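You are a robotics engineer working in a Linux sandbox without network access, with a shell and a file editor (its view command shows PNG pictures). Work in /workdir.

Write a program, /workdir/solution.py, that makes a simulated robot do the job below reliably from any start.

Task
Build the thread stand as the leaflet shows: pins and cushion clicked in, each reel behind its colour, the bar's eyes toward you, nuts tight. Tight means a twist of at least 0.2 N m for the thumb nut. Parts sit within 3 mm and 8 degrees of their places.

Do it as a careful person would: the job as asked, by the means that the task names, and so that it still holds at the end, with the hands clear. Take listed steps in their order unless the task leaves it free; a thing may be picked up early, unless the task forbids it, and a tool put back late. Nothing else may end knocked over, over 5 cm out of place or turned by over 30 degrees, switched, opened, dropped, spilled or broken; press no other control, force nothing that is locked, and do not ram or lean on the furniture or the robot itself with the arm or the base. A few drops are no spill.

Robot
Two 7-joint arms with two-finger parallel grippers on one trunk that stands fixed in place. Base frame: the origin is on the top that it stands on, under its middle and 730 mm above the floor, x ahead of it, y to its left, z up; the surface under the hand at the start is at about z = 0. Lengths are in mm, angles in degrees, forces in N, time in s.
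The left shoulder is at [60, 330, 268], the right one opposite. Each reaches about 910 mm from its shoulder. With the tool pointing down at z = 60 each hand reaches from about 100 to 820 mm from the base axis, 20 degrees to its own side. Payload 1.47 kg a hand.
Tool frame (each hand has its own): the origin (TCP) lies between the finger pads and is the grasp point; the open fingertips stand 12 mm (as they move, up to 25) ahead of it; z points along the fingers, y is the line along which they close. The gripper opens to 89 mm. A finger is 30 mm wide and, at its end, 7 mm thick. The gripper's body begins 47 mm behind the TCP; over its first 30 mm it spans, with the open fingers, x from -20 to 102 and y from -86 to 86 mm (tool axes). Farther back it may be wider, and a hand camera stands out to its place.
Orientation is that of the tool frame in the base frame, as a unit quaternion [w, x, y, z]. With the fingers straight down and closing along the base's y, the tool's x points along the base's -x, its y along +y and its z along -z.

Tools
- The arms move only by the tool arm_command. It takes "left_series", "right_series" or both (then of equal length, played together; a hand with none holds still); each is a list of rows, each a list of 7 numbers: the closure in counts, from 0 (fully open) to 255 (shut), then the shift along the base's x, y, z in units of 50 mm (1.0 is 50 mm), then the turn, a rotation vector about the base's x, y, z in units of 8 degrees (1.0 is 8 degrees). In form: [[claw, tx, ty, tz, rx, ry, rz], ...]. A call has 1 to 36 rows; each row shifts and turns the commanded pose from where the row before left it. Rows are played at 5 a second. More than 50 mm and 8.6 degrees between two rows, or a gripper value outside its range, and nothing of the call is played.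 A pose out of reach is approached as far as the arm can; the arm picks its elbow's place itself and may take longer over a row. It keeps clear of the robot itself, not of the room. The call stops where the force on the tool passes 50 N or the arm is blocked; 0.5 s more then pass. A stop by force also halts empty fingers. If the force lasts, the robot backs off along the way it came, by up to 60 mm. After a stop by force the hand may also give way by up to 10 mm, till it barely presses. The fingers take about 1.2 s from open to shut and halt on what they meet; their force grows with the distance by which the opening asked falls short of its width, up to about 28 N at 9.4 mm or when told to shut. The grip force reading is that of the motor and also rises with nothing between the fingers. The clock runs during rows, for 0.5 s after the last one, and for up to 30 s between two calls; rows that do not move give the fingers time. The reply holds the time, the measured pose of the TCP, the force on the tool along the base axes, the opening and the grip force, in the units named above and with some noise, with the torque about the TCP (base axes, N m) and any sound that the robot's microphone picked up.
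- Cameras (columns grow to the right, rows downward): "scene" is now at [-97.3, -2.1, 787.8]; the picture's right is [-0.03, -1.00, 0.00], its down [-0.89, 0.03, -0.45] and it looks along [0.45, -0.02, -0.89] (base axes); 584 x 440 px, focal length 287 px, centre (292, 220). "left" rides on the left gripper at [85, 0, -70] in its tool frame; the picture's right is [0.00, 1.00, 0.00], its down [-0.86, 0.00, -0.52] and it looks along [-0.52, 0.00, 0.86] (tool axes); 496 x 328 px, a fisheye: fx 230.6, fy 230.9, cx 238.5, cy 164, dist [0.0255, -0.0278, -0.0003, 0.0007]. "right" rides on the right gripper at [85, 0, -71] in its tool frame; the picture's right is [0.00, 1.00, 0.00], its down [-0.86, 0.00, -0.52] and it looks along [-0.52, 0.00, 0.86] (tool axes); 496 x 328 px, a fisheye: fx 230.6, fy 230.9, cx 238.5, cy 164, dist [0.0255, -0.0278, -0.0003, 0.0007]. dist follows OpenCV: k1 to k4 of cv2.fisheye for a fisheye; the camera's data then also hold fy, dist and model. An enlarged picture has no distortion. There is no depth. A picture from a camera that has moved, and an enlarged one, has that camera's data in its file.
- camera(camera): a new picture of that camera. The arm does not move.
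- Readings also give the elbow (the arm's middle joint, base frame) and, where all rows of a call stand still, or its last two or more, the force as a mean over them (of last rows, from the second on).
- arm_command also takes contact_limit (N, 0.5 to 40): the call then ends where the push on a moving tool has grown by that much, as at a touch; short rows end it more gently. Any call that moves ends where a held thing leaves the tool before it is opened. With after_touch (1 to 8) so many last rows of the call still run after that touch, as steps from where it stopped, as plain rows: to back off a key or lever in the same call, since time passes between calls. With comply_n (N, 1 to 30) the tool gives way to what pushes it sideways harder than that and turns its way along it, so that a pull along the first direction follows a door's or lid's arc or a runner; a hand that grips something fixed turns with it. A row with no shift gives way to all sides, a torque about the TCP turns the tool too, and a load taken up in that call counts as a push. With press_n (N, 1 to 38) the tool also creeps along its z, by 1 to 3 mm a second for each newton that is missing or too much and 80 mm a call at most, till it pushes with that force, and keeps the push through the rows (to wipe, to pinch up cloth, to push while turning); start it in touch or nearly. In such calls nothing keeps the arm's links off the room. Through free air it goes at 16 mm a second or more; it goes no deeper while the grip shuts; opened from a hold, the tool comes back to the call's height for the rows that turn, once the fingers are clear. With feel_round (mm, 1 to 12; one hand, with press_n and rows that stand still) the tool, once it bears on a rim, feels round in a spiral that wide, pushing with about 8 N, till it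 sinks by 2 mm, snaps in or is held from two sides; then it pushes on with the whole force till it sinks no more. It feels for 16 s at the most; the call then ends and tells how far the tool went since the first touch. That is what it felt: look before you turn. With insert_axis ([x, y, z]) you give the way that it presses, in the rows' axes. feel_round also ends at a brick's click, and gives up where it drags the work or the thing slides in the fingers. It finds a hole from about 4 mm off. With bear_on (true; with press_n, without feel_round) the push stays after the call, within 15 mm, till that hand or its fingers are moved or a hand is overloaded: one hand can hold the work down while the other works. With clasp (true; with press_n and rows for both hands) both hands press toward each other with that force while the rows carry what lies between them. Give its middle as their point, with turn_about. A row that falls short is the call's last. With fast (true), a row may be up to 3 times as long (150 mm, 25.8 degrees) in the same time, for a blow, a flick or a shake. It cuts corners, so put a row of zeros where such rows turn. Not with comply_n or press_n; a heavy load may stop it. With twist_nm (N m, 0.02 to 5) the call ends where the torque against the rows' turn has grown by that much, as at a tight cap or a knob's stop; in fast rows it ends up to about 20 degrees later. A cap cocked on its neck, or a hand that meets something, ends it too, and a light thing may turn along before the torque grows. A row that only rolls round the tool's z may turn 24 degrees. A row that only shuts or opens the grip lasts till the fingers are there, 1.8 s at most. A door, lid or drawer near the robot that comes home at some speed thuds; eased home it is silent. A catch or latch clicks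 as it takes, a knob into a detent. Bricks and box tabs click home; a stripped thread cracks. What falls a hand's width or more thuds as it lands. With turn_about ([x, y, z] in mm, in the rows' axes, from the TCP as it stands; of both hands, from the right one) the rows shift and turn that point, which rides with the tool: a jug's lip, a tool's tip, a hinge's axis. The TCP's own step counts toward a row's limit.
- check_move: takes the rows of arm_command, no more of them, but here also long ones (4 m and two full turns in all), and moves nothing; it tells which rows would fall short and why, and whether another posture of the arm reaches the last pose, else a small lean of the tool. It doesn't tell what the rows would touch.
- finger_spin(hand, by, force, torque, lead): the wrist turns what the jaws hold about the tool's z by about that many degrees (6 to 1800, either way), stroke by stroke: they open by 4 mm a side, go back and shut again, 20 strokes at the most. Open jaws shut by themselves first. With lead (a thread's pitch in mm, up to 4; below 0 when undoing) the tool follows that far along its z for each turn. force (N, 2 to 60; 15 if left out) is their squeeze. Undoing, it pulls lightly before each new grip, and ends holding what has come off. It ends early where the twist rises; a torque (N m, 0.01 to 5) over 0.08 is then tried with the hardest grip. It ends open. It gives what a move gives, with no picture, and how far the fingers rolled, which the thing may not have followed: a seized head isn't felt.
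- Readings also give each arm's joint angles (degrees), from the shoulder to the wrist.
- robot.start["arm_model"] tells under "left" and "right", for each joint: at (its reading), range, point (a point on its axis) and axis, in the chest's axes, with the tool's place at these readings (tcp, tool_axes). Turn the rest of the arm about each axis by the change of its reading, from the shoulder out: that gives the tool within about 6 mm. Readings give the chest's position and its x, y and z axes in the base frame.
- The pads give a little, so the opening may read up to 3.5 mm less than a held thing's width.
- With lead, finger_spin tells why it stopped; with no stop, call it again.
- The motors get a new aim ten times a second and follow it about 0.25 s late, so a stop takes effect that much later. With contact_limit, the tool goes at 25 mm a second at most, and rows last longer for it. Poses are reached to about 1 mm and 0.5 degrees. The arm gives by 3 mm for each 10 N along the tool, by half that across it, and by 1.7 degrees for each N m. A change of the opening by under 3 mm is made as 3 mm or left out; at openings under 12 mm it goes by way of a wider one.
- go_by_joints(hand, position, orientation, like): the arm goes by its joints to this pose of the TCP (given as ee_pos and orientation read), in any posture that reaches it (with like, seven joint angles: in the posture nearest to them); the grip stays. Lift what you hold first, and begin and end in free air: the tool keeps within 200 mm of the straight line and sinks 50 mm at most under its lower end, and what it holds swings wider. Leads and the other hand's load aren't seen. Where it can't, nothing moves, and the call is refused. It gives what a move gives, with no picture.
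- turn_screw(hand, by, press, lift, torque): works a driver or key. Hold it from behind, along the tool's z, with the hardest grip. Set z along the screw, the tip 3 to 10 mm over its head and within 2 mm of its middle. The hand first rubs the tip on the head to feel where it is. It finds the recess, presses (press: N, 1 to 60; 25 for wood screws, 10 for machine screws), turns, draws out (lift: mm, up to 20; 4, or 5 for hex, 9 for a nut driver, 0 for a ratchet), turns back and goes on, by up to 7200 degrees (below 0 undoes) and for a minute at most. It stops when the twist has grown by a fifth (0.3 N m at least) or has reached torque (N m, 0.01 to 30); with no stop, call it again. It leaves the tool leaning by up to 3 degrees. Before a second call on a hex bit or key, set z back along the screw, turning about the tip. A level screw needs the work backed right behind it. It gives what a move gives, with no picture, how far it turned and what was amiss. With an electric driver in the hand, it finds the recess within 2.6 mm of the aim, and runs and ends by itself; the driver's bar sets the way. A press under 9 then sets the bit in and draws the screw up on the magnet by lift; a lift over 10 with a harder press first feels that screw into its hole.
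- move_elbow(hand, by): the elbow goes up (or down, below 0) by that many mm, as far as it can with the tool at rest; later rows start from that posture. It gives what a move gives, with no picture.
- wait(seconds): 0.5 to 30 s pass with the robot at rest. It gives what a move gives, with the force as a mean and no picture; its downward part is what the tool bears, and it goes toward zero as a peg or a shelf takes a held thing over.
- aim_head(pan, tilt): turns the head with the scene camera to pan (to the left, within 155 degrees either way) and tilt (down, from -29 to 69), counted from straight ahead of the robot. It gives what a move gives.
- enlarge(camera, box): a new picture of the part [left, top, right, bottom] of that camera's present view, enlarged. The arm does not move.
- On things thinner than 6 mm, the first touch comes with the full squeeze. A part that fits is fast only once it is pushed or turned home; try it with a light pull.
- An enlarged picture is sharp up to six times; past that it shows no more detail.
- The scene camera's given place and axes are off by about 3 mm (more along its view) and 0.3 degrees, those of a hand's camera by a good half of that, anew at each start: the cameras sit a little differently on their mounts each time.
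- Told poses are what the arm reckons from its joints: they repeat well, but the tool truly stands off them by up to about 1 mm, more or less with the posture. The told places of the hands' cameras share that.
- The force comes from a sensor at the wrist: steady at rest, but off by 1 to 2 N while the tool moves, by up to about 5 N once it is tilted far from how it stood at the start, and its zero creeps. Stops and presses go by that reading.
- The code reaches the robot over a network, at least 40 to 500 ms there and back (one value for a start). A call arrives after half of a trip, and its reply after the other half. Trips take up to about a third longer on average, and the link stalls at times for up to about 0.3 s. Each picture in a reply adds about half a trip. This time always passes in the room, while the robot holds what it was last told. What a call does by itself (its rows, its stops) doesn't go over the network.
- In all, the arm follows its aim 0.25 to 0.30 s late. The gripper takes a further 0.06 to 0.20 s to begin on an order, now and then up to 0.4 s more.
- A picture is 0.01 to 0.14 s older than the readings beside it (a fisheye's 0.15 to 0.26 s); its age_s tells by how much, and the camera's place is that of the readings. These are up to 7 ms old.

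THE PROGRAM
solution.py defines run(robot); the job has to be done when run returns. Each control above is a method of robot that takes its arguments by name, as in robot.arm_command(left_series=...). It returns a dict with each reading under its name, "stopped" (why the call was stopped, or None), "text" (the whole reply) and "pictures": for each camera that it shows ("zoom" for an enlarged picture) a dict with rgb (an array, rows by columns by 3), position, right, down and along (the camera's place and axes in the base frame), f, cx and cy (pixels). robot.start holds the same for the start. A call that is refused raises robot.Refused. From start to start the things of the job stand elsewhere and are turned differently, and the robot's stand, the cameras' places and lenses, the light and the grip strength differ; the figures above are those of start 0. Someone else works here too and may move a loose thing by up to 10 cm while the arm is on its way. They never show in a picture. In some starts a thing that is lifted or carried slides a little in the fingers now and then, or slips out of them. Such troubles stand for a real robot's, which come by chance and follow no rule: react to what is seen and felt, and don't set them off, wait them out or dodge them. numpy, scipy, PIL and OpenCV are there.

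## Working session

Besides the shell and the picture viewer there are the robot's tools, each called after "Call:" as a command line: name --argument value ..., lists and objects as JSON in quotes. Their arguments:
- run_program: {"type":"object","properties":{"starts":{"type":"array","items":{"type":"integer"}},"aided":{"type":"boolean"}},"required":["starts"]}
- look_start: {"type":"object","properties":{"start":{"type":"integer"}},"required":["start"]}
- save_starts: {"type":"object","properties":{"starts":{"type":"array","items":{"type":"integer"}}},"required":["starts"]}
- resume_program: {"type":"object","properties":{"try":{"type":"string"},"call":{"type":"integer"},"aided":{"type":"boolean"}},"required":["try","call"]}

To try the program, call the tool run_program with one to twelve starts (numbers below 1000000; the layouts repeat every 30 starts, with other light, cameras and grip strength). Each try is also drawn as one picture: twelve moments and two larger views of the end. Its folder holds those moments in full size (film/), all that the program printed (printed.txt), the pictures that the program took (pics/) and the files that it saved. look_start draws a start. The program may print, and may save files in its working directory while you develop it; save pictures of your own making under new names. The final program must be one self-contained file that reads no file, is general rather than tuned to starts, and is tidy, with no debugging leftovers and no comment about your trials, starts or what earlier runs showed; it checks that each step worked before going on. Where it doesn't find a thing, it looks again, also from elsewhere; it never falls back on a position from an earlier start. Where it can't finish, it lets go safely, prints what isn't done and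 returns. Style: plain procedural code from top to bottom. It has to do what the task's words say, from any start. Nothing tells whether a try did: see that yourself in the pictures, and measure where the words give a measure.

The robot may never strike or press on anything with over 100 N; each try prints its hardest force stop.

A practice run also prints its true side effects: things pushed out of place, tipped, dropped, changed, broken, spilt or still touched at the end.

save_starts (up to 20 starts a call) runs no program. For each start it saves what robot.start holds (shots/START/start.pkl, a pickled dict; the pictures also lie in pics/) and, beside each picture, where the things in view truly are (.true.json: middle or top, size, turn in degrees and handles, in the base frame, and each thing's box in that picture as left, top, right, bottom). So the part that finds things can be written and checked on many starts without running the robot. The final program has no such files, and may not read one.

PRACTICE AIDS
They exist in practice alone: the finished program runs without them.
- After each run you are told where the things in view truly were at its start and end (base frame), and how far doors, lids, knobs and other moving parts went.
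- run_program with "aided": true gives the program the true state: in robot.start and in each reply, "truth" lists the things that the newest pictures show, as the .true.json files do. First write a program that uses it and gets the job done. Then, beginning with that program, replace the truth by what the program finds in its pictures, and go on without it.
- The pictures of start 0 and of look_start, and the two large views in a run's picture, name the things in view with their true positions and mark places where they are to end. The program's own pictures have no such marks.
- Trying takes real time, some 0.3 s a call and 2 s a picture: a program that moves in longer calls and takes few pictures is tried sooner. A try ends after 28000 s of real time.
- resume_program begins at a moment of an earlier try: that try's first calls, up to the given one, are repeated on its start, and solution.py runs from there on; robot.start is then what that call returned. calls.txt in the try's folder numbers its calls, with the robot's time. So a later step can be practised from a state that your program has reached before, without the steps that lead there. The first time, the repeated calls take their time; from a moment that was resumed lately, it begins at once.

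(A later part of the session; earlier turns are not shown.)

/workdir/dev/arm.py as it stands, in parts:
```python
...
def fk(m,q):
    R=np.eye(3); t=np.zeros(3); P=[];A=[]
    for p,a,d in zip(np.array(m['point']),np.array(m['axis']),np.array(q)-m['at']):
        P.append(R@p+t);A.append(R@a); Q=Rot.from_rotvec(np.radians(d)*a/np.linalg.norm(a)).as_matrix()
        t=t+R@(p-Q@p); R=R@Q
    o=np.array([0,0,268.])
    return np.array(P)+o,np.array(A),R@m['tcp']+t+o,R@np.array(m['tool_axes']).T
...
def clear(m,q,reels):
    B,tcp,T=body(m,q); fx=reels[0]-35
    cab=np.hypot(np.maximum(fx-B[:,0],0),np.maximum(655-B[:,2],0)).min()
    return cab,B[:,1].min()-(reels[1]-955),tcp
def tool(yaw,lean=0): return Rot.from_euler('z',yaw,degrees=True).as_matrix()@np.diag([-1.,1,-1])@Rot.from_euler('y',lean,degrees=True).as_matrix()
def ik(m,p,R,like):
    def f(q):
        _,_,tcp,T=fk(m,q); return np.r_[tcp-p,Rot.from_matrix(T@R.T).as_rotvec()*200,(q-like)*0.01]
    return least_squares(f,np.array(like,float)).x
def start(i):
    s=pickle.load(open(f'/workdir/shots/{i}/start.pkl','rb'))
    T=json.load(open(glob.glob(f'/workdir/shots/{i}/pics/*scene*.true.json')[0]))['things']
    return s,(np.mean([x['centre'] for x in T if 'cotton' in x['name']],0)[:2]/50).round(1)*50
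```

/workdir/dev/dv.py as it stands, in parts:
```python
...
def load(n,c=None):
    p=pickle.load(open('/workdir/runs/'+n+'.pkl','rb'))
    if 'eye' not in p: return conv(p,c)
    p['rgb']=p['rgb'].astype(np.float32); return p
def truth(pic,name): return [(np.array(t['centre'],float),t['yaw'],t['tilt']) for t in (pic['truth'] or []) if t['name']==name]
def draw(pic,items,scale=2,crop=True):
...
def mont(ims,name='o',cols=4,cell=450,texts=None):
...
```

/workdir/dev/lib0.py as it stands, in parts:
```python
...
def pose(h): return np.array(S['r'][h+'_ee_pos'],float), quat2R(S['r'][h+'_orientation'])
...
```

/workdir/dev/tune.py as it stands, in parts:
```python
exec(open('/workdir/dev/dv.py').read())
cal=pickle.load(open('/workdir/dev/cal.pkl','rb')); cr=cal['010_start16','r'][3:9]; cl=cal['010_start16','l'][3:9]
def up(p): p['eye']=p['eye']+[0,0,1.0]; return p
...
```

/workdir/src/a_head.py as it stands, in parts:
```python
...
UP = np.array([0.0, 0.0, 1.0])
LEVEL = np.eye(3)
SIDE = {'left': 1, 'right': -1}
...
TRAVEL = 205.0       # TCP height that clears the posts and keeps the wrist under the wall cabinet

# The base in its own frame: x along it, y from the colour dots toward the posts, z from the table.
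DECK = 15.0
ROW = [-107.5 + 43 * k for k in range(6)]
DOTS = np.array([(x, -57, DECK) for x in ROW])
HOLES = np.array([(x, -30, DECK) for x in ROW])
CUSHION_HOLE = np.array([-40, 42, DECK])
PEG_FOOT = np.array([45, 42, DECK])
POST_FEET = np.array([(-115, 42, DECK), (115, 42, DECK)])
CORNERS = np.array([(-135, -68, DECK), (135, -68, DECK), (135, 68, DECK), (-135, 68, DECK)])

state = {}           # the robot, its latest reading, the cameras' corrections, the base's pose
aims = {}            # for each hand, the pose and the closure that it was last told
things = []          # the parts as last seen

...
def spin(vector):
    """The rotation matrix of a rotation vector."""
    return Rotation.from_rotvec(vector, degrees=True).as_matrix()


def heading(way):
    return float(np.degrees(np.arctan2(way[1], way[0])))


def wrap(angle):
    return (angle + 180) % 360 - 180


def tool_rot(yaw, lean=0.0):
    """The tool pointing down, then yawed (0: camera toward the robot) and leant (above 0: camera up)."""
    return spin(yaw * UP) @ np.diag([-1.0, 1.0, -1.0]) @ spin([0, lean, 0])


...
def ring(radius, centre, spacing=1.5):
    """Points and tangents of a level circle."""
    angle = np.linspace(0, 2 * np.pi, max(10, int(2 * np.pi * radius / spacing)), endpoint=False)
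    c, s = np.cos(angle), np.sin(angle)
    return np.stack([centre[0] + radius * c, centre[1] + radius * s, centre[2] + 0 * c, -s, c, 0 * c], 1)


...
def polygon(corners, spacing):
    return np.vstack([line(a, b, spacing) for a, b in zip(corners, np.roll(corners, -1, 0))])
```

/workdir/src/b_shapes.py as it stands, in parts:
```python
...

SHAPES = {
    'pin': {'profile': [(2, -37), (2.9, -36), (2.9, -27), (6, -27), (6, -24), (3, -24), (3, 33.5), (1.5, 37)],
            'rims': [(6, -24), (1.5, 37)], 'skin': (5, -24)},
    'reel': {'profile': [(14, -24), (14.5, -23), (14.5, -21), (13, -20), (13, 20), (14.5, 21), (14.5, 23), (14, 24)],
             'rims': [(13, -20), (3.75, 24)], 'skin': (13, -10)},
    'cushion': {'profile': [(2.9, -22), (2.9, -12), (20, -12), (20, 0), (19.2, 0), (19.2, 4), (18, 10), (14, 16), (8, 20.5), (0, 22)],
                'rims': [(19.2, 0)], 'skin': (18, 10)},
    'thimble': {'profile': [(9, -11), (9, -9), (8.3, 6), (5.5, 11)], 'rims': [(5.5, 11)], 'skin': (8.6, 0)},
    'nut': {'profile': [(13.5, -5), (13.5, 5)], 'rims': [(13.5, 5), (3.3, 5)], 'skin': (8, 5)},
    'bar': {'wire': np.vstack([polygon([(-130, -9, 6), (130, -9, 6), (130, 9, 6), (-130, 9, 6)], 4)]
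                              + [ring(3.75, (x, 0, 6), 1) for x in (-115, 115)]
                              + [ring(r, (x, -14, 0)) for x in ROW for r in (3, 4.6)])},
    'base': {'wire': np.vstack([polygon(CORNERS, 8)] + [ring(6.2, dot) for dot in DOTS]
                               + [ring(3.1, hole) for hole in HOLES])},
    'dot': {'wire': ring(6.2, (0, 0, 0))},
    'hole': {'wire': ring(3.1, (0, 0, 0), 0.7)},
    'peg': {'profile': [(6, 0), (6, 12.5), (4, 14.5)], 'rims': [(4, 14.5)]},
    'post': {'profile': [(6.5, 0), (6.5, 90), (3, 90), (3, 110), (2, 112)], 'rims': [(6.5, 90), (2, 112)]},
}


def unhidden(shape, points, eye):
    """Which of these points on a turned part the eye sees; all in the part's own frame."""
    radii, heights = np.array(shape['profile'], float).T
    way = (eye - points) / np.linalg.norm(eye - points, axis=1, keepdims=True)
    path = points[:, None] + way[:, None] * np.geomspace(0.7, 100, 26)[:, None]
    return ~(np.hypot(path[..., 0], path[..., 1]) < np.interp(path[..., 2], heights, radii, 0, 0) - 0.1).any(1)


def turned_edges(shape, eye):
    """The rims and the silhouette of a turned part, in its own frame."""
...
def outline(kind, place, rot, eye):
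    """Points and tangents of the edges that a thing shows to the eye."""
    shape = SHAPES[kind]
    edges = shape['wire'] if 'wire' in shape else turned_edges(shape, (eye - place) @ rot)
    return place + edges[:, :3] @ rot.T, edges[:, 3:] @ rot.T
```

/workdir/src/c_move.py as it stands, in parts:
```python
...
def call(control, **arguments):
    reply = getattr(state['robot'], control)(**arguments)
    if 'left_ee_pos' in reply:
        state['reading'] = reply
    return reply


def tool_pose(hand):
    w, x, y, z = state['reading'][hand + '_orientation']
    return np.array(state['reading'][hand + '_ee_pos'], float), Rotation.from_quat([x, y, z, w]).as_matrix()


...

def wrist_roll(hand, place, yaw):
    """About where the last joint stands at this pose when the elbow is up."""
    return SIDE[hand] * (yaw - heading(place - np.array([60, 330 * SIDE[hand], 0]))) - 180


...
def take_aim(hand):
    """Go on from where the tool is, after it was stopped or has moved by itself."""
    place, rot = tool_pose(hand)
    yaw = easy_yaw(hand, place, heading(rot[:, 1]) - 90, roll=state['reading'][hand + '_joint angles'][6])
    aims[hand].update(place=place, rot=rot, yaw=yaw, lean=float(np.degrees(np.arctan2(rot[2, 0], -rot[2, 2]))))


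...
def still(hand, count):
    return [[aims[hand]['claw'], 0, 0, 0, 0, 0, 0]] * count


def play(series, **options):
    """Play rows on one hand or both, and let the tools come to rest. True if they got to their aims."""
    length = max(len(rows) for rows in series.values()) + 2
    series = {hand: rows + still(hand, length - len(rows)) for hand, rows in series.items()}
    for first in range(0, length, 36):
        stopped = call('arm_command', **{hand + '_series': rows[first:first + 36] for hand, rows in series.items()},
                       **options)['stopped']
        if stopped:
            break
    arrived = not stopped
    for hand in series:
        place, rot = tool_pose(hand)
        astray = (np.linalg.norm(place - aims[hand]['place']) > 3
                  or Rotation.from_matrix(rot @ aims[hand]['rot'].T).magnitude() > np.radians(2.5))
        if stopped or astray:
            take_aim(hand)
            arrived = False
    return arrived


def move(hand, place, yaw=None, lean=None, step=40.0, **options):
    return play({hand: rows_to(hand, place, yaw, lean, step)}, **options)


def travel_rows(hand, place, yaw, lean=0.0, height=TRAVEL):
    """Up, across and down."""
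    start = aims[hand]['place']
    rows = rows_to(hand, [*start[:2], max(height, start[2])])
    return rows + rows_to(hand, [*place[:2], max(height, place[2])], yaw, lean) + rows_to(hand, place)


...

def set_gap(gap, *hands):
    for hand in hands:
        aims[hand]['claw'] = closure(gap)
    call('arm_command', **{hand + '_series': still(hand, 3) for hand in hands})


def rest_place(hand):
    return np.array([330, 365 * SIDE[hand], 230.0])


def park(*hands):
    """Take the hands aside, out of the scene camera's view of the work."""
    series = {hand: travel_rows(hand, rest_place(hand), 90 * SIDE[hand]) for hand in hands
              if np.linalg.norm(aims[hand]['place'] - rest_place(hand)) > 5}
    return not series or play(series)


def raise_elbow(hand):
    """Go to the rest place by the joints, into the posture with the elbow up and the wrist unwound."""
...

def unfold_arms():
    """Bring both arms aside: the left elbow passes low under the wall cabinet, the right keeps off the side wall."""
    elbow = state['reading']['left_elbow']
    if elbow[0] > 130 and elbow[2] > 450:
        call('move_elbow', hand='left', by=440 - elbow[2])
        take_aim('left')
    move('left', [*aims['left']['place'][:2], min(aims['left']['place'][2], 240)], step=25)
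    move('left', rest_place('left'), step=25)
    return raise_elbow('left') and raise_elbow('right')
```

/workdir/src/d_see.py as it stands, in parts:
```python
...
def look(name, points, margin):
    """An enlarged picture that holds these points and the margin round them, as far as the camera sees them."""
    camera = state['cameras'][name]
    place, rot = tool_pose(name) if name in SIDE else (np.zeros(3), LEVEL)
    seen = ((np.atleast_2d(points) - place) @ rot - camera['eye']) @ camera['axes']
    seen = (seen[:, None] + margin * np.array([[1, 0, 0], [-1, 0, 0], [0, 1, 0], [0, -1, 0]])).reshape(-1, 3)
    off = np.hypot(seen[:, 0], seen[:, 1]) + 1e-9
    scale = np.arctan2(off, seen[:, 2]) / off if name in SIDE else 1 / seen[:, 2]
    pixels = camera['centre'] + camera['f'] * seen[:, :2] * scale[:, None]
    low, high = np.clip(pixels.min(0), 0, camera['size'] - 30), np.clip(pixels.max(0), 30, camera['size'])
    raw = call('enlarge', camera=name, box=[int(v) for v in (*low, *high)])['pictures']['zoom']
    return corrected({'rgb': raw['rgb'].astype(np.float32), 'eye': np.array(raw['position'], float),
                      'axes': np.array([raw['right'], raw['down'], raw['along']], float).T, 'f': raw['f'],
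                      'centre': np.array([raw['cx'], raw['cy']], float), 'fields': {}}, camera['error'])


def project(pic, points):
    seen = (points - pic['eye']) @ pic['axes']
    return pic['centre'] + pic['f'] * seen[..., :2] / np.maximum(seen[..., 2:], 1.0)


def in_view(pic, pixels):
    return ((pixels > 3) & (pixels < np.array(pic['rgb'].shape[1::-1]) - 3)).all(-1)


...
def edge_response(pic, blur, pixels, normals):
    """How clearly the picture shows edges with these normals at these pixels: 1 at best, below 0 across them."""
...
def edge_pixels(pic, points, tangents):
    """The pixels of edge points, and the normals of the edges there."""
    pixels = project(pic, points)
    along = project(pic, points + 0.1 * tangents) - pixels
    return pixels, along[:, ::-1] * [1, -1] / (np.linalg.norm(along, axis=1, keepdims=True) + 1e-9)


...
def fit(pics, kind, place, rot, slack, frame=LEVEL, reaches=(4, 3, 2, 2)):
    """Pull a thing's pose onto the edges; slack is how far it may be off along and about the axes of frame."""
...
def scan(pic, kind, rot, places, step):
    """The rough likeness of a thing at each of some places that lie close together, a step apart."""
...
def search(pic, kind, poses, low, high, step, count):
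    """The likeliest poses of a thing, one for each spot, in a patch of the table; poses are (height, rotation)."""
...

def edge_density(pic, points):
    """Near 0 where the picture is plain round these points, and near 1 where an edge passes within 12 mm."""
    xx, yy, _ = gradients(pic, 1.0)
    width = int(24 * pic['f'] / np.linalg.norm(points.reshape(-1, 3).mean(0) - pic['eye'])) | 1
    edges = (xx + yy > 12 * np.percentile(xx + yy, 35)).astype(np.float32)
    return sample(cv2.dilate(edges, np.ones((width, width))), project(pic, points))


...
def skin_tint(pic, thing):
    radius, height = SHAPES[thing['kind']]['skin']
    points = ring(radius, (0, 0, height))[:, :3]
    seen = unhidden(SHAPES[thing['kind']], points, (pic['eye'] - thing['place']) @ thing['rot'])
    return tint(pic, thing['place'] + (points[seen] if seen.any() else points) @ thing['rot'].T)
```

```bash
cd /workdir && cat runs/011_start16/printed.txt | cut -c1-235 | head -70; ls runs/011_start16 runs/009_start16 runs/007_start16| grep pkl | tr '\n' ' '
```

```text
b r t 9.8 [ 300.  -264.9   47.1] [  0.    0.2 -27.9] F [-0.2, 0.0, 0.2] g 17.3  
c r t 11.3 [ 300. -265.   47.] [  0.    0.2 -27.9] F [-0.1, -0.1, 0.1] g 6.1  
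e r t 16.4 [337.7 117.   57.2] [  0.    0.2 -35.9] F [0.0, -0.3, 0.1] g 6.1  
   resync [-0.6 -0.3 11.8]
f r t 18.1 [337.3 116.3  53.8] [ -0.1   0.2 -35.9] F [-1.0, -0.8, 0.1] g 6.1  row 4 (right hand): touch 
g r t 21.3 [337.3 116.3  43.6] [  0.1   0.5 -36. ] F [-1.0, -0.9, -0.1] g 6.1  row 3 (right hand): it sank and bears again, or is held from two sides ['the right tool went since the first touch: [-0.2, -0.4, -8.5]', 'heard: snap']
h r t 22.4 [337.4 116.4  43.6] [  0.1   0.5 -36. ] F [-0.1, -0.1, -0.1] g 14.1  
b r t 32.2 [ 300.4 -310.1   46.7] [  0.1  -0.1 -28. ] F [-0.3, 0.0, 0.0] g 16.8  
c r t 33.4 [ 300.5 -310.2   47.2] [  0.1  -0.1 -28. ] F [-0.3, -0.2, 1.8] g 6.1  
e r t 38.7 [334.8  75.5  56.5] [ -0.1  -0.1 -35.9] F [-0.1, -0.2, 0.0] g 6.1  
   resync [ 0.7  0.6 13. ]
f r t 40.2 [334.7  75.6  55. ] [ -0.2  -0.1 -35.9] F [0.0, 0.0, 0.3] g 6.1  row 4 (right hand): touch 
g r t 47.1 [332.   73.4  43.7] [ -0.7  -0.2 -35.9] F [0.2, 0.6, 1.4] g 6.1  row 3 (right hand): it sank and bears again, or is held from two sides ['the right tool went since the first touch: [-3.0, -2.3, -11.4]', 'heard: snap']
h r t 48.4 [332.   73.4  43.5] [ -0.7  -0.2 -35.9] F [-0.2, 0.1, 0.0] g 14.1  
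b r t 59.0 [ 335.8 -265.2   47. ] [ -0.2   0.3 -28.1] F [0.0, -0.2, -0.1] g 16.8  
c r t 60.3 [ 334.7 -265.    46.8] [ -0.2   0.3 -28.1] F [0.0, 0.1, 0.1] g 6.1  
e r t 65.8 [325.2  28.5  57.3] [ -0.1   0.3 -35.7] F [-0.7, -0.1, -0.3] g 6.1  
   resync [ 0.8 -0.5 13. ]
f r t 67.3 [324.9  28.9  55. ] [ -0.1   0.2 -35.7] F [-0.3, -0.2, 0.4] g 6.1  row 4 (right hand): touch 
g r t 71.0 [326.1  30.8  43.5] [  0.    0.2 -35.7] F [0.4, -0.4, 0.8] g 6.1  row 3 (right hand): it sank and bears again, or is held from two sides ['the right tool went since the first touch: [0.1, 0.2, -7.8]', 'heard: snap']
h r t 73.1 [326.1  31.7  43.5] [  0.    0.3 -35.6] F [-0.1, -0.1, -0.1] g 14.1  
b r t 81.3 [ 334.4 -309.4   70.3] [ -0.2   0.  -28.1] F [-0.1, 0.0, -0.3] g 16.8  
c r t 82.8 [ 334.4 -309.4   70.3] [ -0.2   0.  -28.1] F [0.0, 0.2, -0.2] g 6.1  
e r t 88.1 [320.  -11.5  80.8] [ -0.1   0.1 -35.5] F [0.0, -0.2, -0.5] g 6.1  
   resync [ 0.2 -0.3 12.2]
f r t 89.7 [320.4 -11.5  77.2] [ -0.2   0.1 -35.5] F [0.2, -1.2, -0.3] g 6.1  row 4 (right hand): touch 
g r t 93.4 [320.5 -11.5  43.4] [ -0.5   0.3 -35.5] F [-8.4, -11.0, 26.9] g 6.1  ['heard: snap']
h r t 95.9 [320.2 -11.   43.1] [  0.    0.  -35.9] F [-0.4, -0.1, -0.2] g 14.1  
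   resync [ -0.7   1.  -10.4]
b r t 103.8 [ 370.2 -264.6   69.7] [ -0.2   0.2 -28.2] F [0.0, -0.2, -0.1] g 16.8  
c r t 105.2 [ 370.2 -264.6   69.5] [ -0.2   0.2 -28.2] F [-0.1, -0.1, -0.1] g 6.1  
e r t 111.0 [315.3 -53.6  78.5] [ -0.3   0.  -35.6] F [-0.1, 0.0, -0.5] g 6.1  
   resync [ 0.2  0.4 12.3]
f r t 112.5 [315.6 -53.4  77.3] [ -0.3   0.  -35.6] F [0.1, -0.1, 0.3] g 6.1  row 3 (right hand): touch 
g r t 116.2 [316.9 -52.3  54.5] [ -0.3   0.1 -35.6] F [-7.0, -8.5, 28.1] g 6.1  
h r t 118.0 [317.1 -52.2  54.4] [ -0.3   0.  -35.7] F [-0.1, 0.0, -0.1] g 14.1  
   resync [ -1.9  -1.2 -12.2]
b r t 127.7 [ 370.7 -310.9   60.1] [  0.    0.  -28.4] F [-0.3, 0.1, -0.1] g 16.8  
c r t 129.2 [ 370.7 -310.8   60. ] [  0.    0.  -28.4] F [-0.2, 0.1, 0.0] g 6.1  
   resync [ 1.6 -1.9  0.4]
   resync [1.1 1.4 6.8]
e r t 134.3 [308.1 -93.5  76.8] [  0.    0.2 -36.2] F [-3.1, -3.9, 16.0] g 5.6  
   resync [-0.7  0.2  0.2]
f r t 138.4 [306.3 -94.7  55.2] [  0.3   0.  -36.3] F [-0.1, 0.1, -0.4] g 5.6  row 15 (right hand): touch 
g r t 146.2 [309.7 -98.   43.8] [  0.    0.5 -36.4] F [-0.3, 0.7, 1.6] g 5.6  row 3 (right hand): it sank and bears again, or is held from two sides ['the right tool went since the first touch: [2.7, -3.5, -11.1]', 'heard: snap']
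h r t 148.6 [308.9 -97.2  43.5] [  0.    0.5 -36.4] F [-0.2, -0.1, -0.3] g 14.1  
[([337.0, 117.0, 42.0], -38.0, 0), ([331.0, 74.0, 42.0], -9.0, 0), ([325.0, 31.0, 42.0], -8.0, 0), ([320.0, -11.0, 42.0], -9.0, 1), ([344.0, -77.0, 21.0], 92.0, 93), ([307.0, -96.0, 42.0], -21.0, 1)]
   resync [-0.1  1.7 -0.3]
thim r t 156.9 [ 391.3 -392.3   32. ] [ -0.1  -0.1 -30. ] F [-0.2, 0.0, 0.1] g 17.6  
   resync [-1.2 -1.7  0.3]
   resync [ 0.8  0.7 16.5]
f r t 165.7 [389.2 -43.6  58.5] [ 0.1  0.  -7.8] F [-0.3, 0.1, -0.2] g 17.6  row 6 (right hand): touch 
[([387.0, -45.0, 27.0], 130.0, 0)]
bar r t 174.2 [ 405.4 -215.4   39.5] [0.  0.1 0.1] F [0.0, 0.1, 0.0] g 17.9  
over r t 180.3 [394.7   0.2 159.3] [  0.1  -0.1 -97.9] F [-0.4, 0.0, -0.5] g 17.9  
   resync [ 0.3  0.6 27.4]
f r t 182.6 [394.8   0.9 152.4] [  0.1  -0.1 -98. ] F [-0.3, -0.1, 0.7] g 17.9  row 7 (right hand): touch 
[([391.0, 3.0, 133.0], -98.0, 0)]
   resync [-0.3  0.   3.2]
n r t 192.9 [ 515.7 -265.    36.2] [ 0.   0.  -9.8] F [-0.1, 0.0, -0.2] g 44.0  row 2 (right hand): touch 
nut r t 194.3 [ 515.7 -264.8   36.3] [ 0.   0.  -9.8] F [-0.1, 0.0, 0.0] g 26.4  
   resync [1.9 1.3 7.8]
   resync [ 1.5  1.3 20.8]
f r t 199.8 [ 380.3 -112.3  165.8] [ 0.2 -0.2 -8. ] F [-0.1, 0.0, 0.4] g 24.8  row 3 (right hand): touch 
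spin r t 266.8 [ 379.  -112.6  162.5] [  -0.1    0.1 -128.3] F [0.1, 0.1, -0.2] g 0.0 the grip shut on nothing ['heard: thud', 'fingers rolled: 1020.0', 'strokes: 6']
[0.0, 0.03, 0.01] [22.8, -11.2, 11.2, 140.2, 2.9, 50.9, -19.7]
n r t 276.1 [ 515.4 -311.3   32.1] [  0.3   0.2 -10. ] F [-0.2, 0.1, -0.4] g 44.0  
nut r t 277.5 [ 515.5 -311.3   32.4] [  0.2   0.2 -10. ] F [-0.3, 0.1, -0.1] g 24.8  
   resync [-0.2 -0.   4.3]
f r t 287.2 [410.  114.2 149.3] [ 0.1  0.1 -8.1] F [0.7, 0.0, -0.2] g 24.8  row 10 (right hand): touch 
p0.pkl p1.pkl p2.pkl p3.pkl p4.pkl side.pkl v0.pkl v1.pkl v2.pkl c0.pkl c1.pkl c2.pkl c3.pkl c4.pkl end.pkl pa0.pkl pa1.pkl pa2.pkl pb0.pkl pb1.pkl pb2.pkl pc0.pkl pc1.pkl pc2.pkl pd0.pkl pd1.pkl pd2.pkl ra0.pkl ra1.pkl ra2.pkl rb0.pkl rb1.pkl rb2.pkl rc0.pkl rc1.pkl rc2.pkl rd0.pkl rd1.pkl rd2.pkl b0.pkl b1.pkl b2.pkl b3.pkl b4.pkl b5.pkl end.pkl n00.pkl n01.pkl n10.pkl n11.pkl n20.pkl n21.pkl n30.pkl n31.pkl pa0.pkl pa1.pkl pa2.pkl pa3.pkl pa4.pkl pa5.pkl ph0.pkl ph1.pkl ph2.pkl ph3.pkl ph4.pkl ph5.pkl t0.pkl t1.pkl t2.pkl 
```

```bash
cd /workdir && python - <<'E'
import re
s=open('src/a_head.py').read().replace('DECK = 15.0','DECK = 16.0'); open('src/a_head.py','w').write(s)
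s=open('src/b_shapes.py').read()
a=s.index('SHAPES = {'); b=s.index('def unhidden')
s=s[:a]+'''SHAPES = {
    'pin': {'profile': [(2, -37), (2.9, -36), (2.9, -26), (6.05, -26), (6.05, -23.15), (3, -23.15), (3, 33.7), (1.5, 37)],
            'rims': [(6.05, -23.15), (1.5, 37)], 'skin': (5, -23.15)},
    'reel': {'profile': [(13.65, -24), (14.55, -22.85), (14.55, -19.95), (13.65, -18.8), (13, -18.8),
                         (13, 18.8), (13.65, 18.8), (14.55, 19.95), (14.55, 22.85), (13.65, 24)],
             'rims': [(13, -18.8), (3.75, 24)], 'skin': (13, -6)},
    'cushion': {'profile': [(2.9, -22), (2.9, -11), (20, -11), (20, 1.15), (19, 1.15), (19.2, 7.4), (16.25, 13.8),
                            (10, 19.5), (3, 22)], 'rims': [(19, 1.15)], 'skin': (17.7, 10.6)},
    'thimble': {'profile': [(9.5, -11), (9.5, -8.9), (8.95, -7.9), (8.2, 7), (5.55, 11)],
                'rims': [(5.55, 11)], 'skin': (8.55, 0)},
    'nut': {'profile': [(6, -8), (6, -3), (13.25, -3), (13.25, 7)], 'rims': [(13.25, 7), (3.25, 7)], 'skin': (8, 7)},
    'bar': {'wire': np.vstack([polygon([(-130, -9, 6), (130, -9, 6), (130, 9, 6), (-130, 9, 6)], 4)]
                              + [ring(3.75, (x, 0, 6), 1) for x in (-115, 115)]
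                              + [ring(r, (x, -14, 0)) for x in ROW for r in (3, 4.6)])},
    'base': {'wire': np.vstack([polygon(CORNERS, 8)] + [ring(6.2, dot) for dot in DOTS]
                               + [ring(3.1, hole) for hole in HOLES])},
    'dot': {'wire': ring(6.2, (0, 0, 0))},
    'hole': {'wire': ring(3.1, (0, 0, 0), 0.7)},
    'peg': {'profile': [(6, 0), (6, 9.55), (4.05, 13.9)], 'rims': [(4.05, 13.9)]},
    'post': {'profile': [(6.5, 0), (6.5, 88.9), (3, 88.9), (3, 109.2), (2.1, 111)], 'rims': [(6.5, 88.9), (2.1, 111)]},
}


'''+s[b:]
open('src/b_shapes.py','w').write(s)
E
cat > /tmp/a.py <<'E'
exec(open('/workdir/dev/dv.py').read())
def up(p): p['eye']=p['eye']+[0,0,1.0]; return p
ims=[]
for i in (40,41):
    p=up(load(f'016_start15/p{i:03d}'))
    t=dict(kind='bar',place=np.array([305,-216,20.]),rot=LEVEL)
    im=draw(p,[t],3,crop=False)
    c=project(p,np.array([305+(-80 if i==40 else 10),-220,20.]))*3
    ims.append(cv2.getRectSubPix(im,(700,700),tuple(c.tolist())))
for i in (25,27):
    p=up(load(f'016_start15/p{i:03d}')); t=fit([p],'cushion',np.array([319,-288,30.]),LEVEL,[2,2,0,0,0,0]); print(t['place'],t['score'])
    ims.append(draw(p,[t],3))
mont(ims,cols=4,cell=480)
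E
python /tmp/a.py
```

```text
[ 318.77 -288.39   30.  ] 0.8665484718539646
[ 318.78 -287.75   30.  ] 0.8992677374485938
```

View /workdir/pics/o.png

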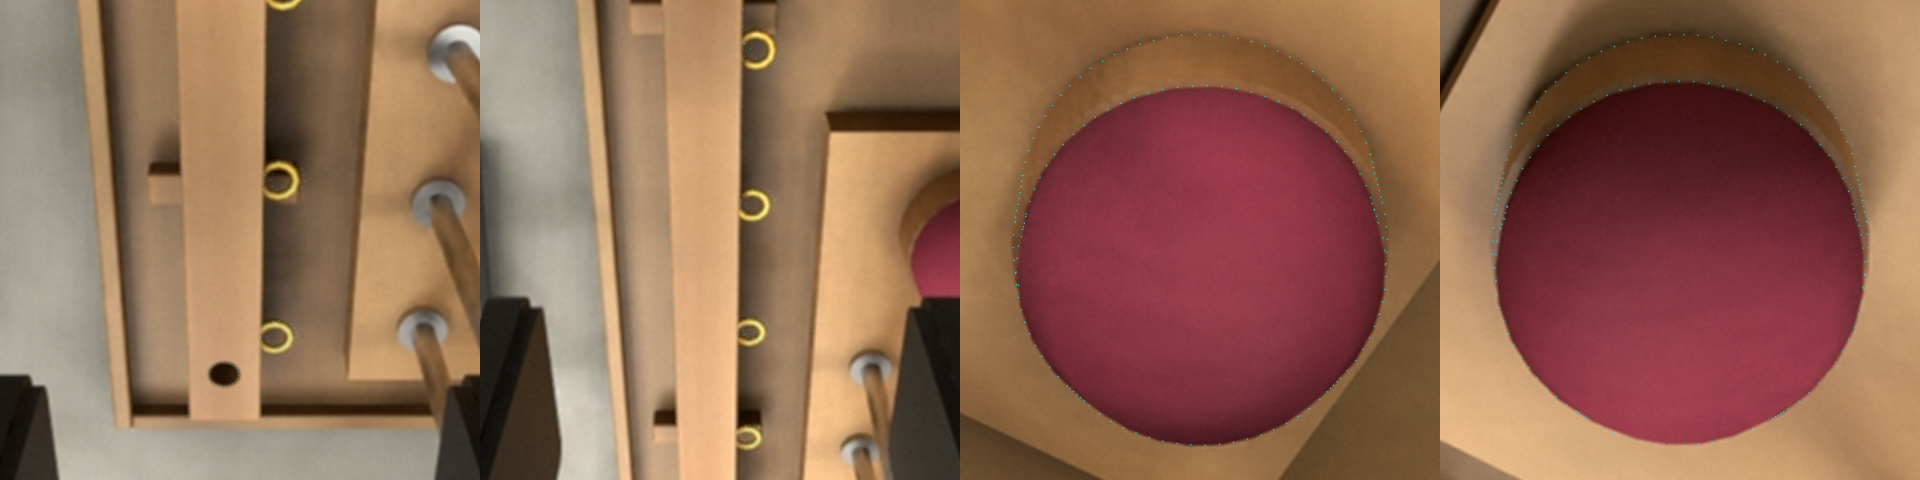

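```bash
cd /workdir && cat > /tmp/a.py <<'E'
exec(open('/workdir/dev/dv.py').read())
cal=pickle.load(open('/workdir/dev/cal.pkl','rb')); cr=cal['010_start16','r'][3:9]
def up(p): p['eye']=p['eye']+[0,0,1.0]; return p
P=[up(load(f'016_start15/p{i:03d}')) for i in (40,41)]
def bar(v):
    L,W,h,hx,ey,ez,r0,r1=v
    return {'wire': np.vstack([polygon([(-L, -W, 6), (L, -W, 6), (L, W, 6), (-L, W, 6)], 4)]+ [ring(h, (x, 0, 6), 1) for x in (-hx, hx)]+ [ring(r, (x, ey, ez)) for x in ROW for r in (r0,r1)])}
v=np.array([130,9,3.75,115,-13,0,3,4.6]); t=dict(place=np.array([305,-216,20.]),rot=LEVEL)
def sc(v,blur):
    SHAPES['bar']=bar(v); s=0
    for q in P:
        px,n=edge_pixels(q,*outline('bar',t['place'],t['rot'],q['eye'])); s+=np.clip(edge_response(q,blur,px,n),0,1)[in_view(q,px)].mean()
    return s/2
for st,blur in [(.5,1.5),(.3,1),(.2,1),(.15,1),(.1,1),(.1,1),(.05,1)]:
    SHAPES['bar']=bar(v); t=fit(P,'bar',t['place'],t['rot'],[2,2,2,0,0,2])
    for k in range(len(v)):
        c=[v+np.eye(len(v))[k]*st*d for d in (0,-1,1,-2,2)]; v=c[int(np.argmax([sc(x,blur) for x in c]))]
    print(v,t['place'],t['score'])
SHAPES['bar']=bar(v)
for q in P:
    u=fit([q],'bar',t['place'],t['rot'],[2,2,2,5,5,2]); print(u['place'],Rotation.from_matrix(u['rot']).as_rotvec(degrees=True),u['score'])
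ims=[]
for i in range(6):
    q=up(load(f'011_start16/b{i}',cr)); print(q['tcp'] if q['tcp'] is None else q['tcp'][0] if not isinstance(q['tcp'],dict) else q['tcp']); ims.append(q['rgb'][:,:,::-1].astype(np.uint8))
mont(ims,cols=3,cell=500)
E
python /tmp/a.py
```

```text
[129.5    9.     3.75 115.   -12.5    0.5    3.     3.6 ] [ 304.53 -215.98   19.94] 0.7584571115924297
[129.8    9.     3.75 115.   -12.2    0.8    3.3    3.3 ] [ 304.61 -216.01   19.62] 0.8064555433232402
[129.6    8.8    3.55 114.8  -12.2    1.     3.1    3.1 ] [ 304.8  -216.07   19.89] 0.8682026058454245
[129.45   8.8    3.55 114.65 -12.2    1.     3.1    3.1 ] [ 304.96 -216.06   20.25] 0.9028836169408067
[129.45   8.8    3.55 114.65 -12.3    0.9    3.2    3.2 ] [ 305.02 -216.05   20.41] 0.9042396427604947
[129.45   8.8    3.55 114.65 -12.3    0.9    3.2    3.2 ] [ 305.02 -216.02   20.43] 0.8993671381770393
[129.45   8.8    3.55 114.65 -12.3    0.85   3.15   3.15] [ 305.02 -216.02   20.43] 0.8993473665493286
[ 305.12 -215.91   20.59] [ 0.02 -0.06  0.27] 0.9705903710529906
[ 304.93 -216.07   20.84] [ 1.44 -0.22  0.3 ] 0.8584133901752932
[ 405.3 -215.5  169.8]
[ 405.5 -215.2   40.4]
None
None
None
None
```

View /workdir/pics/o.png

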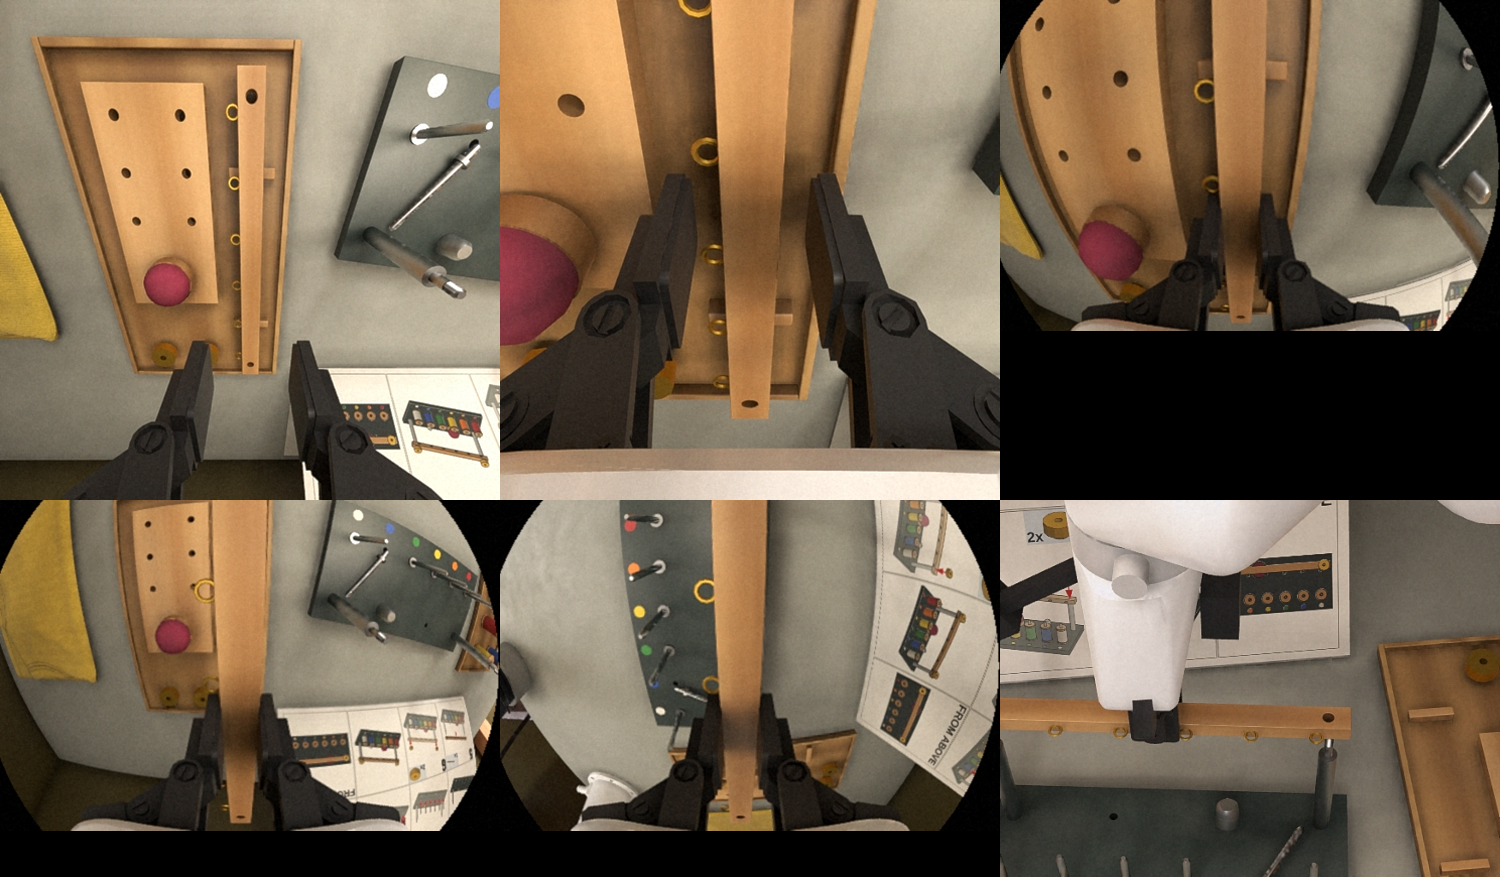

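```bash
cd /workdir && python - <<'E'
s=open('src/b_shapes.py').read()
s=s.replace("[ring(3.75, (x, 0, 6), 1) for x in (-115, 115)]","[ring(3.6, (x, 0, 6), 1) for x in (-115, 115)]").replace("ring(r, (x, -14, 0)) for x in ROW for r in (3, 4.6)","ring(r, (x, -12.3, 1)) for x in ROW for r in (3.1, 4.7)")
open('src/b_shapes.py','w').write(s)
E
cat > /tmp/s.py <<'E'
exec(open('/workdir/dev/dv.py').read())
NAME={'pin':'reel pin','reel':'cotton reel','cushion':'pin cushion','thimble':'thimble','nut':'thumb nut','bar':'guide bar'}
H={'pin':(44,10,6),'reel':(30,20,6),'cushion':(29,24,1),'thimble':(14,12,1),'nut':(14,18,2),'bar':(20,20,1)}
def poses(kind):
    if kind=='bar': return [(20,spin(a*UP)) for a in range(0,360,4)]
    return [(H[kind][0],LEVEL)]+([(H[kind][1],spin(a*UP)@spin([0,90,0])) for a in range(0,360,20)] if kind in('thimble',) else [])
for st in sys.argv[1:]:
    T=pickle.load(open(f'/workdir/runs/012_start{st}/truth.pkl','rb')); T=T['things'] if isinstance(T,dict) else T
    pics=[load(f'012_start{st}/z{i}') for i in range(3)]
    for kind in NAME:
        t0=time.time(); C=[]
        for pic in pics:
            for place,rot in search(pic,kind,poses(kind),(100,-560),(600,560),4 if kind=='bar' else 2,H[kind][2]+4):
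                up=rot[2,2]>.9
                t=fit([pic],kind,place,rot,[3,3,1,0,0,5 if kind=='bar' or not up else 0],reaches=(3,2)); 
                t['tint']=skin_tint(pic,t) if kind!='bar' else np.zeros(2); t['up']=up; C.append(t)
        C.sort(key=lambda t:-t['score']); K=[]
        for t in C:
            if all(np.linalg.norm(t['place']-k['place'])>14 for k in K): K.append(t)
        tr=np.array([x['centre'] for x in T if x['name']==NAME[kind]]).reshape(-1,3)
        d=lambda t: np.linalg.norm((tr-t['place'])[:,:2],axis=1).min() if len(tr) else -1
        print(st,kind,f'{time.time()-t0:.0f}s',' '.join(f"{t['score']:.2f}{'' if t['up'] else 'L'}/{d(t):.0f}"+(f"({t['tint'][0]:.1f},{t['tint'][1]:.1f})" if kind not in('pin','bar') else '') for t in K[:H[kind][2]+2]))
E
python /tmp/s.py 1 7 12 24
```

```text
1 pin 1s 0.69/1 0.65/1 0.62/1 0.61/328 0.53/253 0.52/264 0.49/1 0.49/0
1 reel 1s 0.86/4(-0.3,0.3) 0.84/5(0.6,1.0) 0.79/3(0.9,0.5) 0.79/4(-0.1,-0.4) 0.75/3(0.3,1.1) 0.73/5(0.2,0.2) 0.47/232(0.4,0.3) 0.38/541(0.3,1.1)
1 cushion 1s 0.84/2(0.8,0.3) 0.45/572(0.2,0.4) 0.43/91(0.3,0.8)
1 thimble 9s 0.87/2(0.1,0.2) 0.58L/87(0.3,1.0) 0.57L/577(0.1,0.1)
1 nut 1s 0.90/-1(0.3,1.1) 0.88/-1(0.3,1.1) 0.60/-1(0.3,0.6) 0.59/-1(0.2,0.2)
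1 bar 48s 0.56/5 0.39/33 0.33/33
7 pin 1s 0.72/2 0.65/3 0.61/2 0.56/2 0.56/2 0.50/331 0.50/846 0.46/166
7 reel 1s 0.84/5(-0.4,0.2) 0.82/7(0.6,1.0) 0.80/2(0.2,1.0) 0.79/6(0.9,0.5) 0.79/5(-0.2,-0.4) 0.74/2(0.1,0.2) 0.49/496(0.3,1.0) 0.43/252(0.0,0.1)
7 cushion 1s 0.90/4(0.7,0.3) 0.50/512(0.2,0.8) 0.46/523(0.2,0.5)
7 thimble 11s 0.58L/207(0.3,0.4) 0.55/582(0.0,0.1) 0.55L/504(0.2,0.8)
7 nut 1s 0.89/-1(0.3,1.0) 0.87/-1(0.3,1.0) 0.66/-1(0.3,0.8) 0.64/-1(0.3,0.5)
7 bar 59s 0.61/2 0.38/43 0.38/28
12 pin 1s 0.74/5 0.65/6 0.65/5 0.64/5 0.64/6 0.57/5 0.51/391 0.48/189
12 reel 1s 0.80/6(-0.5,0.2) 0.80/6(0.9,0.4) 0.79/7(0.1,0.0) 0.76/7(-0.1,-0.6) 0.75/7(0.3,0.8) 0.70/6(0.1,0.9) 0.37/493(0.3,1.0) 0.36/540(0.3,1.0)
12 cushion 1s 0.75/4(0.7,0.2) 0.47/335(0.0,0.0) 0.42/296(0.0,0.0)
12 thimble 9s 0.71L/8(0.0,0.1) 0.55L/231(0.3,0.4) 0.55L/692(0.2,0.5)
12 nut 1s 0.87/-1(0.3,1.0) 0.85/-1(0.3,1.0) 0.53/-1(0.2,0.5) 0.52/-1(0.2,0.4)
12 bar 53s 0.53/7 0.39/25 0.37/25
24 pin 1s 0.69/8 0.60/9 0.58/9 0.56/10 0.54/144 0.54/140 0.53/247 0.53/156
24 reel 1s 0.87/7(-0.5,0.2) 0.84/8(0.8,0.4) 0.79/10(0.5,0.8) 0.76/6(0.2,0.2) 0.74/8(-0.1,-0.5) 0.71/9(0.2,0.9) 0.44/499(0.3,1.0) 0.39/255(0.4,0.1)
24 cushion 1s 0.77/10(0.7,0.1) 0.44/568(0.2,0.5) 0.40/103(0.3,0.7)
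24 thimble 11s 0.72L/8(0.1,0.2) 0.63L/197(0.3,0.5) 0.60L/410(0.0,-0.0)
24 nut 1s 0.88/-1(0.3,1.0) 0.85/-1(0.3,1.0) 0.57/-1(0.2,0.5) 0.57/-1(-0.3,-0.6)
24 bar 56s 0.47/6 0.33/30 0.31/227
```

```bash
cd /workdir && rm -f src/vision.py && python - <<'E'
s=open('src/a_head.py').read()
s=s.replace('''state = {}           # the robot''','''# For each kind of part: how many there are, its width in the grip, how far the fingers open for it, how far over its
# middle the TCP takes it, how far its ends are from its middle, and where its middle sits on the base.
PARTS = {
    'pin': {'width': 6, 'opening': 17, 'grip': 2.5, 'half': 37, 'seats': HOLES + 26 * UP},
    'reel': {'width': 28.5, 'opening': 43, 'grip': 20, 'half': 24, 'seats': HOLES + 26 * UP},
    'thimble': {'width': 17.5, 'opening': 31, 'grip': 21, 'half': 11, 'seats': [PEG_FOOT + 11 * UP]},
    'cushion': {'width': 40, 'opening': 55, 'grip': 18, 'half': 22, 'seats': [CUSHION_HOLE + 11 * UP]},
    'bar': {'width': 18, 'opening': 40, 'grip': 20, 'half': 6, 'seats': [POST_FEET.mean(0) + 95 * UP]},
    'nut': {'width': 26, 'opening': 39, 'grip': 19.5, 'half': 8, 'seats': POST_FEET + 109 * UP},
}

state = {}           # the robot''').replace("things = []          # the parts as last seen","things = []          # the loose parts as last seen\nseats = []           # the parts' places on the base, in the leaflet's order")
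s=s.replace("how many there are, its width","its width")
open('src/a_head.py','w').write(s)

s=open('src/b_shapes.py').read()
s=s.replace('''                               + [ring(3.1, hole) for hole in HOLES])},''','''                               + [ring(3.1, hole) for hole in (*HOLES, CUSHION_HOLE)]),
             'fixtures': [('post', POST_FEET[0]), ('post', POST_FEET[1]), ('peg', PEG_FOOT)]},''')
s=s.replace("'hole': {'wire': ring(3.1, (0, 0, 0), 0.7)}","'hole': {'wire': ring(3.6, (0, 0, 0))}")
s=s.replace('''    return place + edges[:, :3] @ rot.T, edges[:, 3:] @ rot.T
''','''    for fixture, foot in shape.get('fixtures', []):
        edges = np.vstack([edges, turned_edges(SHAPES[fixture], (eye - place) @ rot - foot)[::2] + [*foot, 0, 0, 0]])
    return place + edges[:, :3] @ rot.T, edges[:, 3:] @ rot.T


def surface(kind, place, rot):
    """Points on a thing that a hand must keep clear of."""
    shape = SHAPES[kind]
    edges = shape['wire'] if 'wire' in shape else np.vstack([ring(r, (0, 0, z), 3) for r, z in shape['profile']])
    return np.vstack([place + edges[:, :3] @ rot.T]
                     + [surface(fixture, place + rot @ foot, rot) for fixture, foot in shape.get('fixtures', [])])
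''')
open('src/b_shapes.py','w').write(s)

s=open('src/c_move.py').read()
s=s.replace('''        state['reading'] = reply
    return reply
''','''        state['reading'] = reply
        state['clicked'] |= any(sound in str(reply.get('heard')) for sound in ('snap', 'click'))
    return reply
''')
s=s.replace('''def wrist_roll(hand, place, yaw):
    """About where the last joint stands at this pose when the elbow is up."""
    return SIDE[hand] * (yaw - heading(place - np.array([60, 330 * SIDE[hand], 0]))) - 180
''','''def from_shoulder(hand, place):
    return np.subtract(place[:2], [60, 330 * SIDE[hand]])


def wrist_roll(hand, place, yaw):
    """About where the last joint stands at this pose when the elbow is up."""
    return SIDE[hand] * (yaw - heading(from_shoulder(hand, place))) - 180
''')
s=s.replace("> 3\n                  or Rotation.from_matrix(rot @ aims[hand]['rot'].T).magnitude() > np.radians(2.5))","> 10\n                  or Rotation.from_matrix(rot @ aims[hand]['rot'].T).magnitude() > np.radians(5))")
a=s.index('def travel_rows'); b=s.index('def set_gap')
s=s[:a]+'''def swing(hand, place, yaw):
    """Go through free air by the joints, which keeps the elbow up and off the side wall."""
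    way = from_shoulder(hand, place)
    reach = np.linalg.norm(way)
    like = [-SIDE[hand] * heading(way), 0.19 * reach - 89, 0, 184 - 0.17 * reach, 0, 75, wrist_roll(hand, place, yaw)]
    x, y, z, w = Rotation.from_matrix(tool_rot(yaw)).as_quat().tolist()
    try:
        call('go_by_joints', hand=hand, position=[float(v) for v in place], orientation=[w, x, y, z],
             like=[float(v) for v in like])
    except state['robot'].Refused:
        return move(hand, place, yaw, 0, contact_limit=15)
    take_aim(hand)
    return np.linalg.norm(aims[hand]['place'] - place) < 5 and abs(wrap(aims[hand]['yaw'] - yaw)) < 3


def rise(hand, height):
    place = aims[hand]['place']
    return place[2] > height - 5 or move(hand, [*place[:2], height])


def travel(hand, place, yaw, height=TRAVEL):
    """Up, across and down, with the tool pointing down."""
    above = np.array([*place[:2], max(height, place[2])])
    return (rise(hand, height) and swing(hand, above, yaw)
            and (place[2] >= height or move(hand, place, aims[hand]['yaw'] + wrap(yaw - aims[hand]['yaw']), 0)))


def settle(hand):
    """Take out what the tool stands off its aim."""
    for _ in range(3):
        place, rot = tool_pose(hand)
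        miss = aims[hand]['place'] - place
        turn = Rotation.from_matrix(aims[hand]['rot'] @ rot.T).as_rotvec(degrees=True)
        if np.abs(miss).max() < 0.45 and np.abs(turn).max() < 0.25:
            return
        row = [aims[hand]['claw']] + (miss / 50).tolist() + (turn / 8).tolist()
        call('arm_command', **{hand + '_series': [row] + still(hand, 2)})


'''+s[b:]
a=s.index('def park'); b=s.index('def unfold_arms')
s=s[:a]+'''def park(*hands):
    """Take the hands aside, out of the scene camera's view of the work."""
    return all([travel(hand, rest_place(hand), 90 * SIDE[hand]) for hand in hands
                if np.linalg.norm(aims[hand]['place'] - rest_place(hand)) > 5])


'''+s[b:]
s=s.replace("return raise_elbow('left') and raise_elbow('right')","return all(swing(hand, rest_place(hand), 90 * SIDE[hand]) for hand in SIDE)")
open('src/c_move.py','w').write(s)

s=open('src/d_see.py').read()
s=s.replace("'fields': {}}, camera['error'])","'camera': name, 'fields': {}},\n                     camera['error'])")
s=s.replace('''def edge_density(''','''def search_by_marks(pic, kind, mark, row, apart):
    """The likeliest level poses of a thing that has a row of round marks, from pairs of them so many apart."""
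    spots = [place for place, _ in search(pic, mark, [(row[0][2], LEVEL)], *TABLE, 1.5, 30)]
    poses = []
    for a in spots:
        for b in spots:
            if abs(np.linalg.norm(b - a) - (row[apart][0] - row[0][0])) < 4:
                rot = spin(heading(b - a) * UP)
                poses += [(a - rot @ first, rot) for first in row[:-apart]]
    return sorted(poses, key=lambda pose: -scan(pic, kind, pose[1], pose[0][None], 4)[0])[:4]


def edge_density(''')
open('src/d_see.py','w').write(s)
s=open('src/a_head.py').read()
s=s.replace("\n# The base in its own","TABLE = (120, -520), (590, 520)    # the part of the table where things are looked for\n\n# The base in its own")
open('src/a_head.py','w').write(s)
E
grep -n "heard" -r runs/016_start15/calls.txt | head -2
python - <<'E'
exec(open('/workdir/dev/arm.py').read())
s,reels=start(0); m=s['arm_model']['right']
def like(p,yaw):
    w=np.array(p[:2])-[60,-330]; r=np.linalg.norm(w); h=np.degrees(np.arctan2(w[1],w[0]))
    return np.array([h,0.19*r-89,0,184-0.17*r,0,75,-(yaw-h)-180])
for a,b in [(((200,-310,205),-60),((250,110,205),-90)),(((200,-310,205),-200),((380,110,205),-90)),(((510,-265,205),-90),((300,115,205),-180)),(((305,-216,205),-180),((320,0,205),-270))]:
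    qa=ik(m,np.array(a[0]),tool(a[1]),like(*a)); qb=ik(m,np.array(b[0]),tool(b[1]),like(*b))
    P=np.array([fk(m,qa+(qb-qa)*t)[2] for t in np.linspace(0,1,11)])
    print(qa,qb,P[:,2].min(),P[5])
E
```

```text
[   8.  -79.    0.  169.   -0.   90. -112.] [ 67.   3.   0. 117.  -0.  60. -23.] 205.00013563839352 [ 289. -155.  269.]
[  8. -79.   0. 169.   0.  90.  28.] [ 54.  15.   0. 102.  -0.  63. -36.] 205.0001356127572 [ 332. -166.  293.]
[  8.  -1.   0. 122.  -0.  59. -82.] [ 62.   8.   0. 111.  -0.  61.  62.] 205.00035631219652 [454. -55. 206.]
[ 25. -40.   0. 155.  -0.  65.  25.] [ 52.  -8.   0. 130.  -0.  58. 142.] 205.00040625785832 [ 329. -117.  216.]
```

```bash
cd /workdir && cat > /tmp/b.py <<'E'
exec(open('/workdir/dev/arm.py').read())
s,reels=start(0); m=s['arm_model']['right']
def like(p,yaw):
    w=np.array(p[:2])-[60,-330]; r=np.linalg.norm(w); h=np.degrees(np.arctan2(w[1],w[0]))
    return np.array([h,0.19*r-89,0,184-0.17*r,0,75,-(yaw-h)-180])
print('range',m['range'])
for a,b in [(((200,-310,205),-60),((250,110,205),-90)),(((200,-310,205),-200),((380,110,205),-90)),(((410,-265,205),-90),((330,115,205),-180)),(((330,-365,230),-90),((300,115,205),-180)),(((305,-216,205),-180),((320,0,205),-270))]:
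    qa=ik(m,np.array(a[0]),tool(a[1]),like(*a)); qb=ik(m,np.array(b[0]),tool(b[1]),like(*b))
    print(np.array([clear(m,qa+(qb-qa)*t,reels)[0] for t in np.linspace(0,1,11)]))
c=[]
for i in range(30):
    s,reels=start(i); c.append(min(clear(s['arm_model'][h],np.array(s[h+'_joint angles']),reels)[0] for h in ('left','right')))
print(np.array(c))
E
python /tmp/b.py
```

```text
range [[-175.0, 175.0], [-116.0, 118.0], [-175.0, 175.0], [-3.0, 181.0], [-175.0, 175.0], [-95.0, 178.0], [-175.0, 175.0]]
[206. 184. 166. 152. 143. 134. 125. 119. 118. 120. 127.]
[206. 176. 151. 133. 118. 103.  91.  83.  81.  82.  89.]
[122. 113. 104.  97.  92.  88.  86.  87.  90.  94. 101.]
[160. 144. 130. 118. 107.  99.  94.  92.  94.  99. 110.]
[181. 171. 162. 154. 146. 139. 133. 127. 124. 120. 117.]
[ 64.  78.  71.  59.  83.  65.  86.  66.  86.  64.  98.  76. 105.  97.  75.  69.  56.  92. 114.  55.  70.  62.  55.  87.  78. 112.  60.  75.  89.  80.]
```

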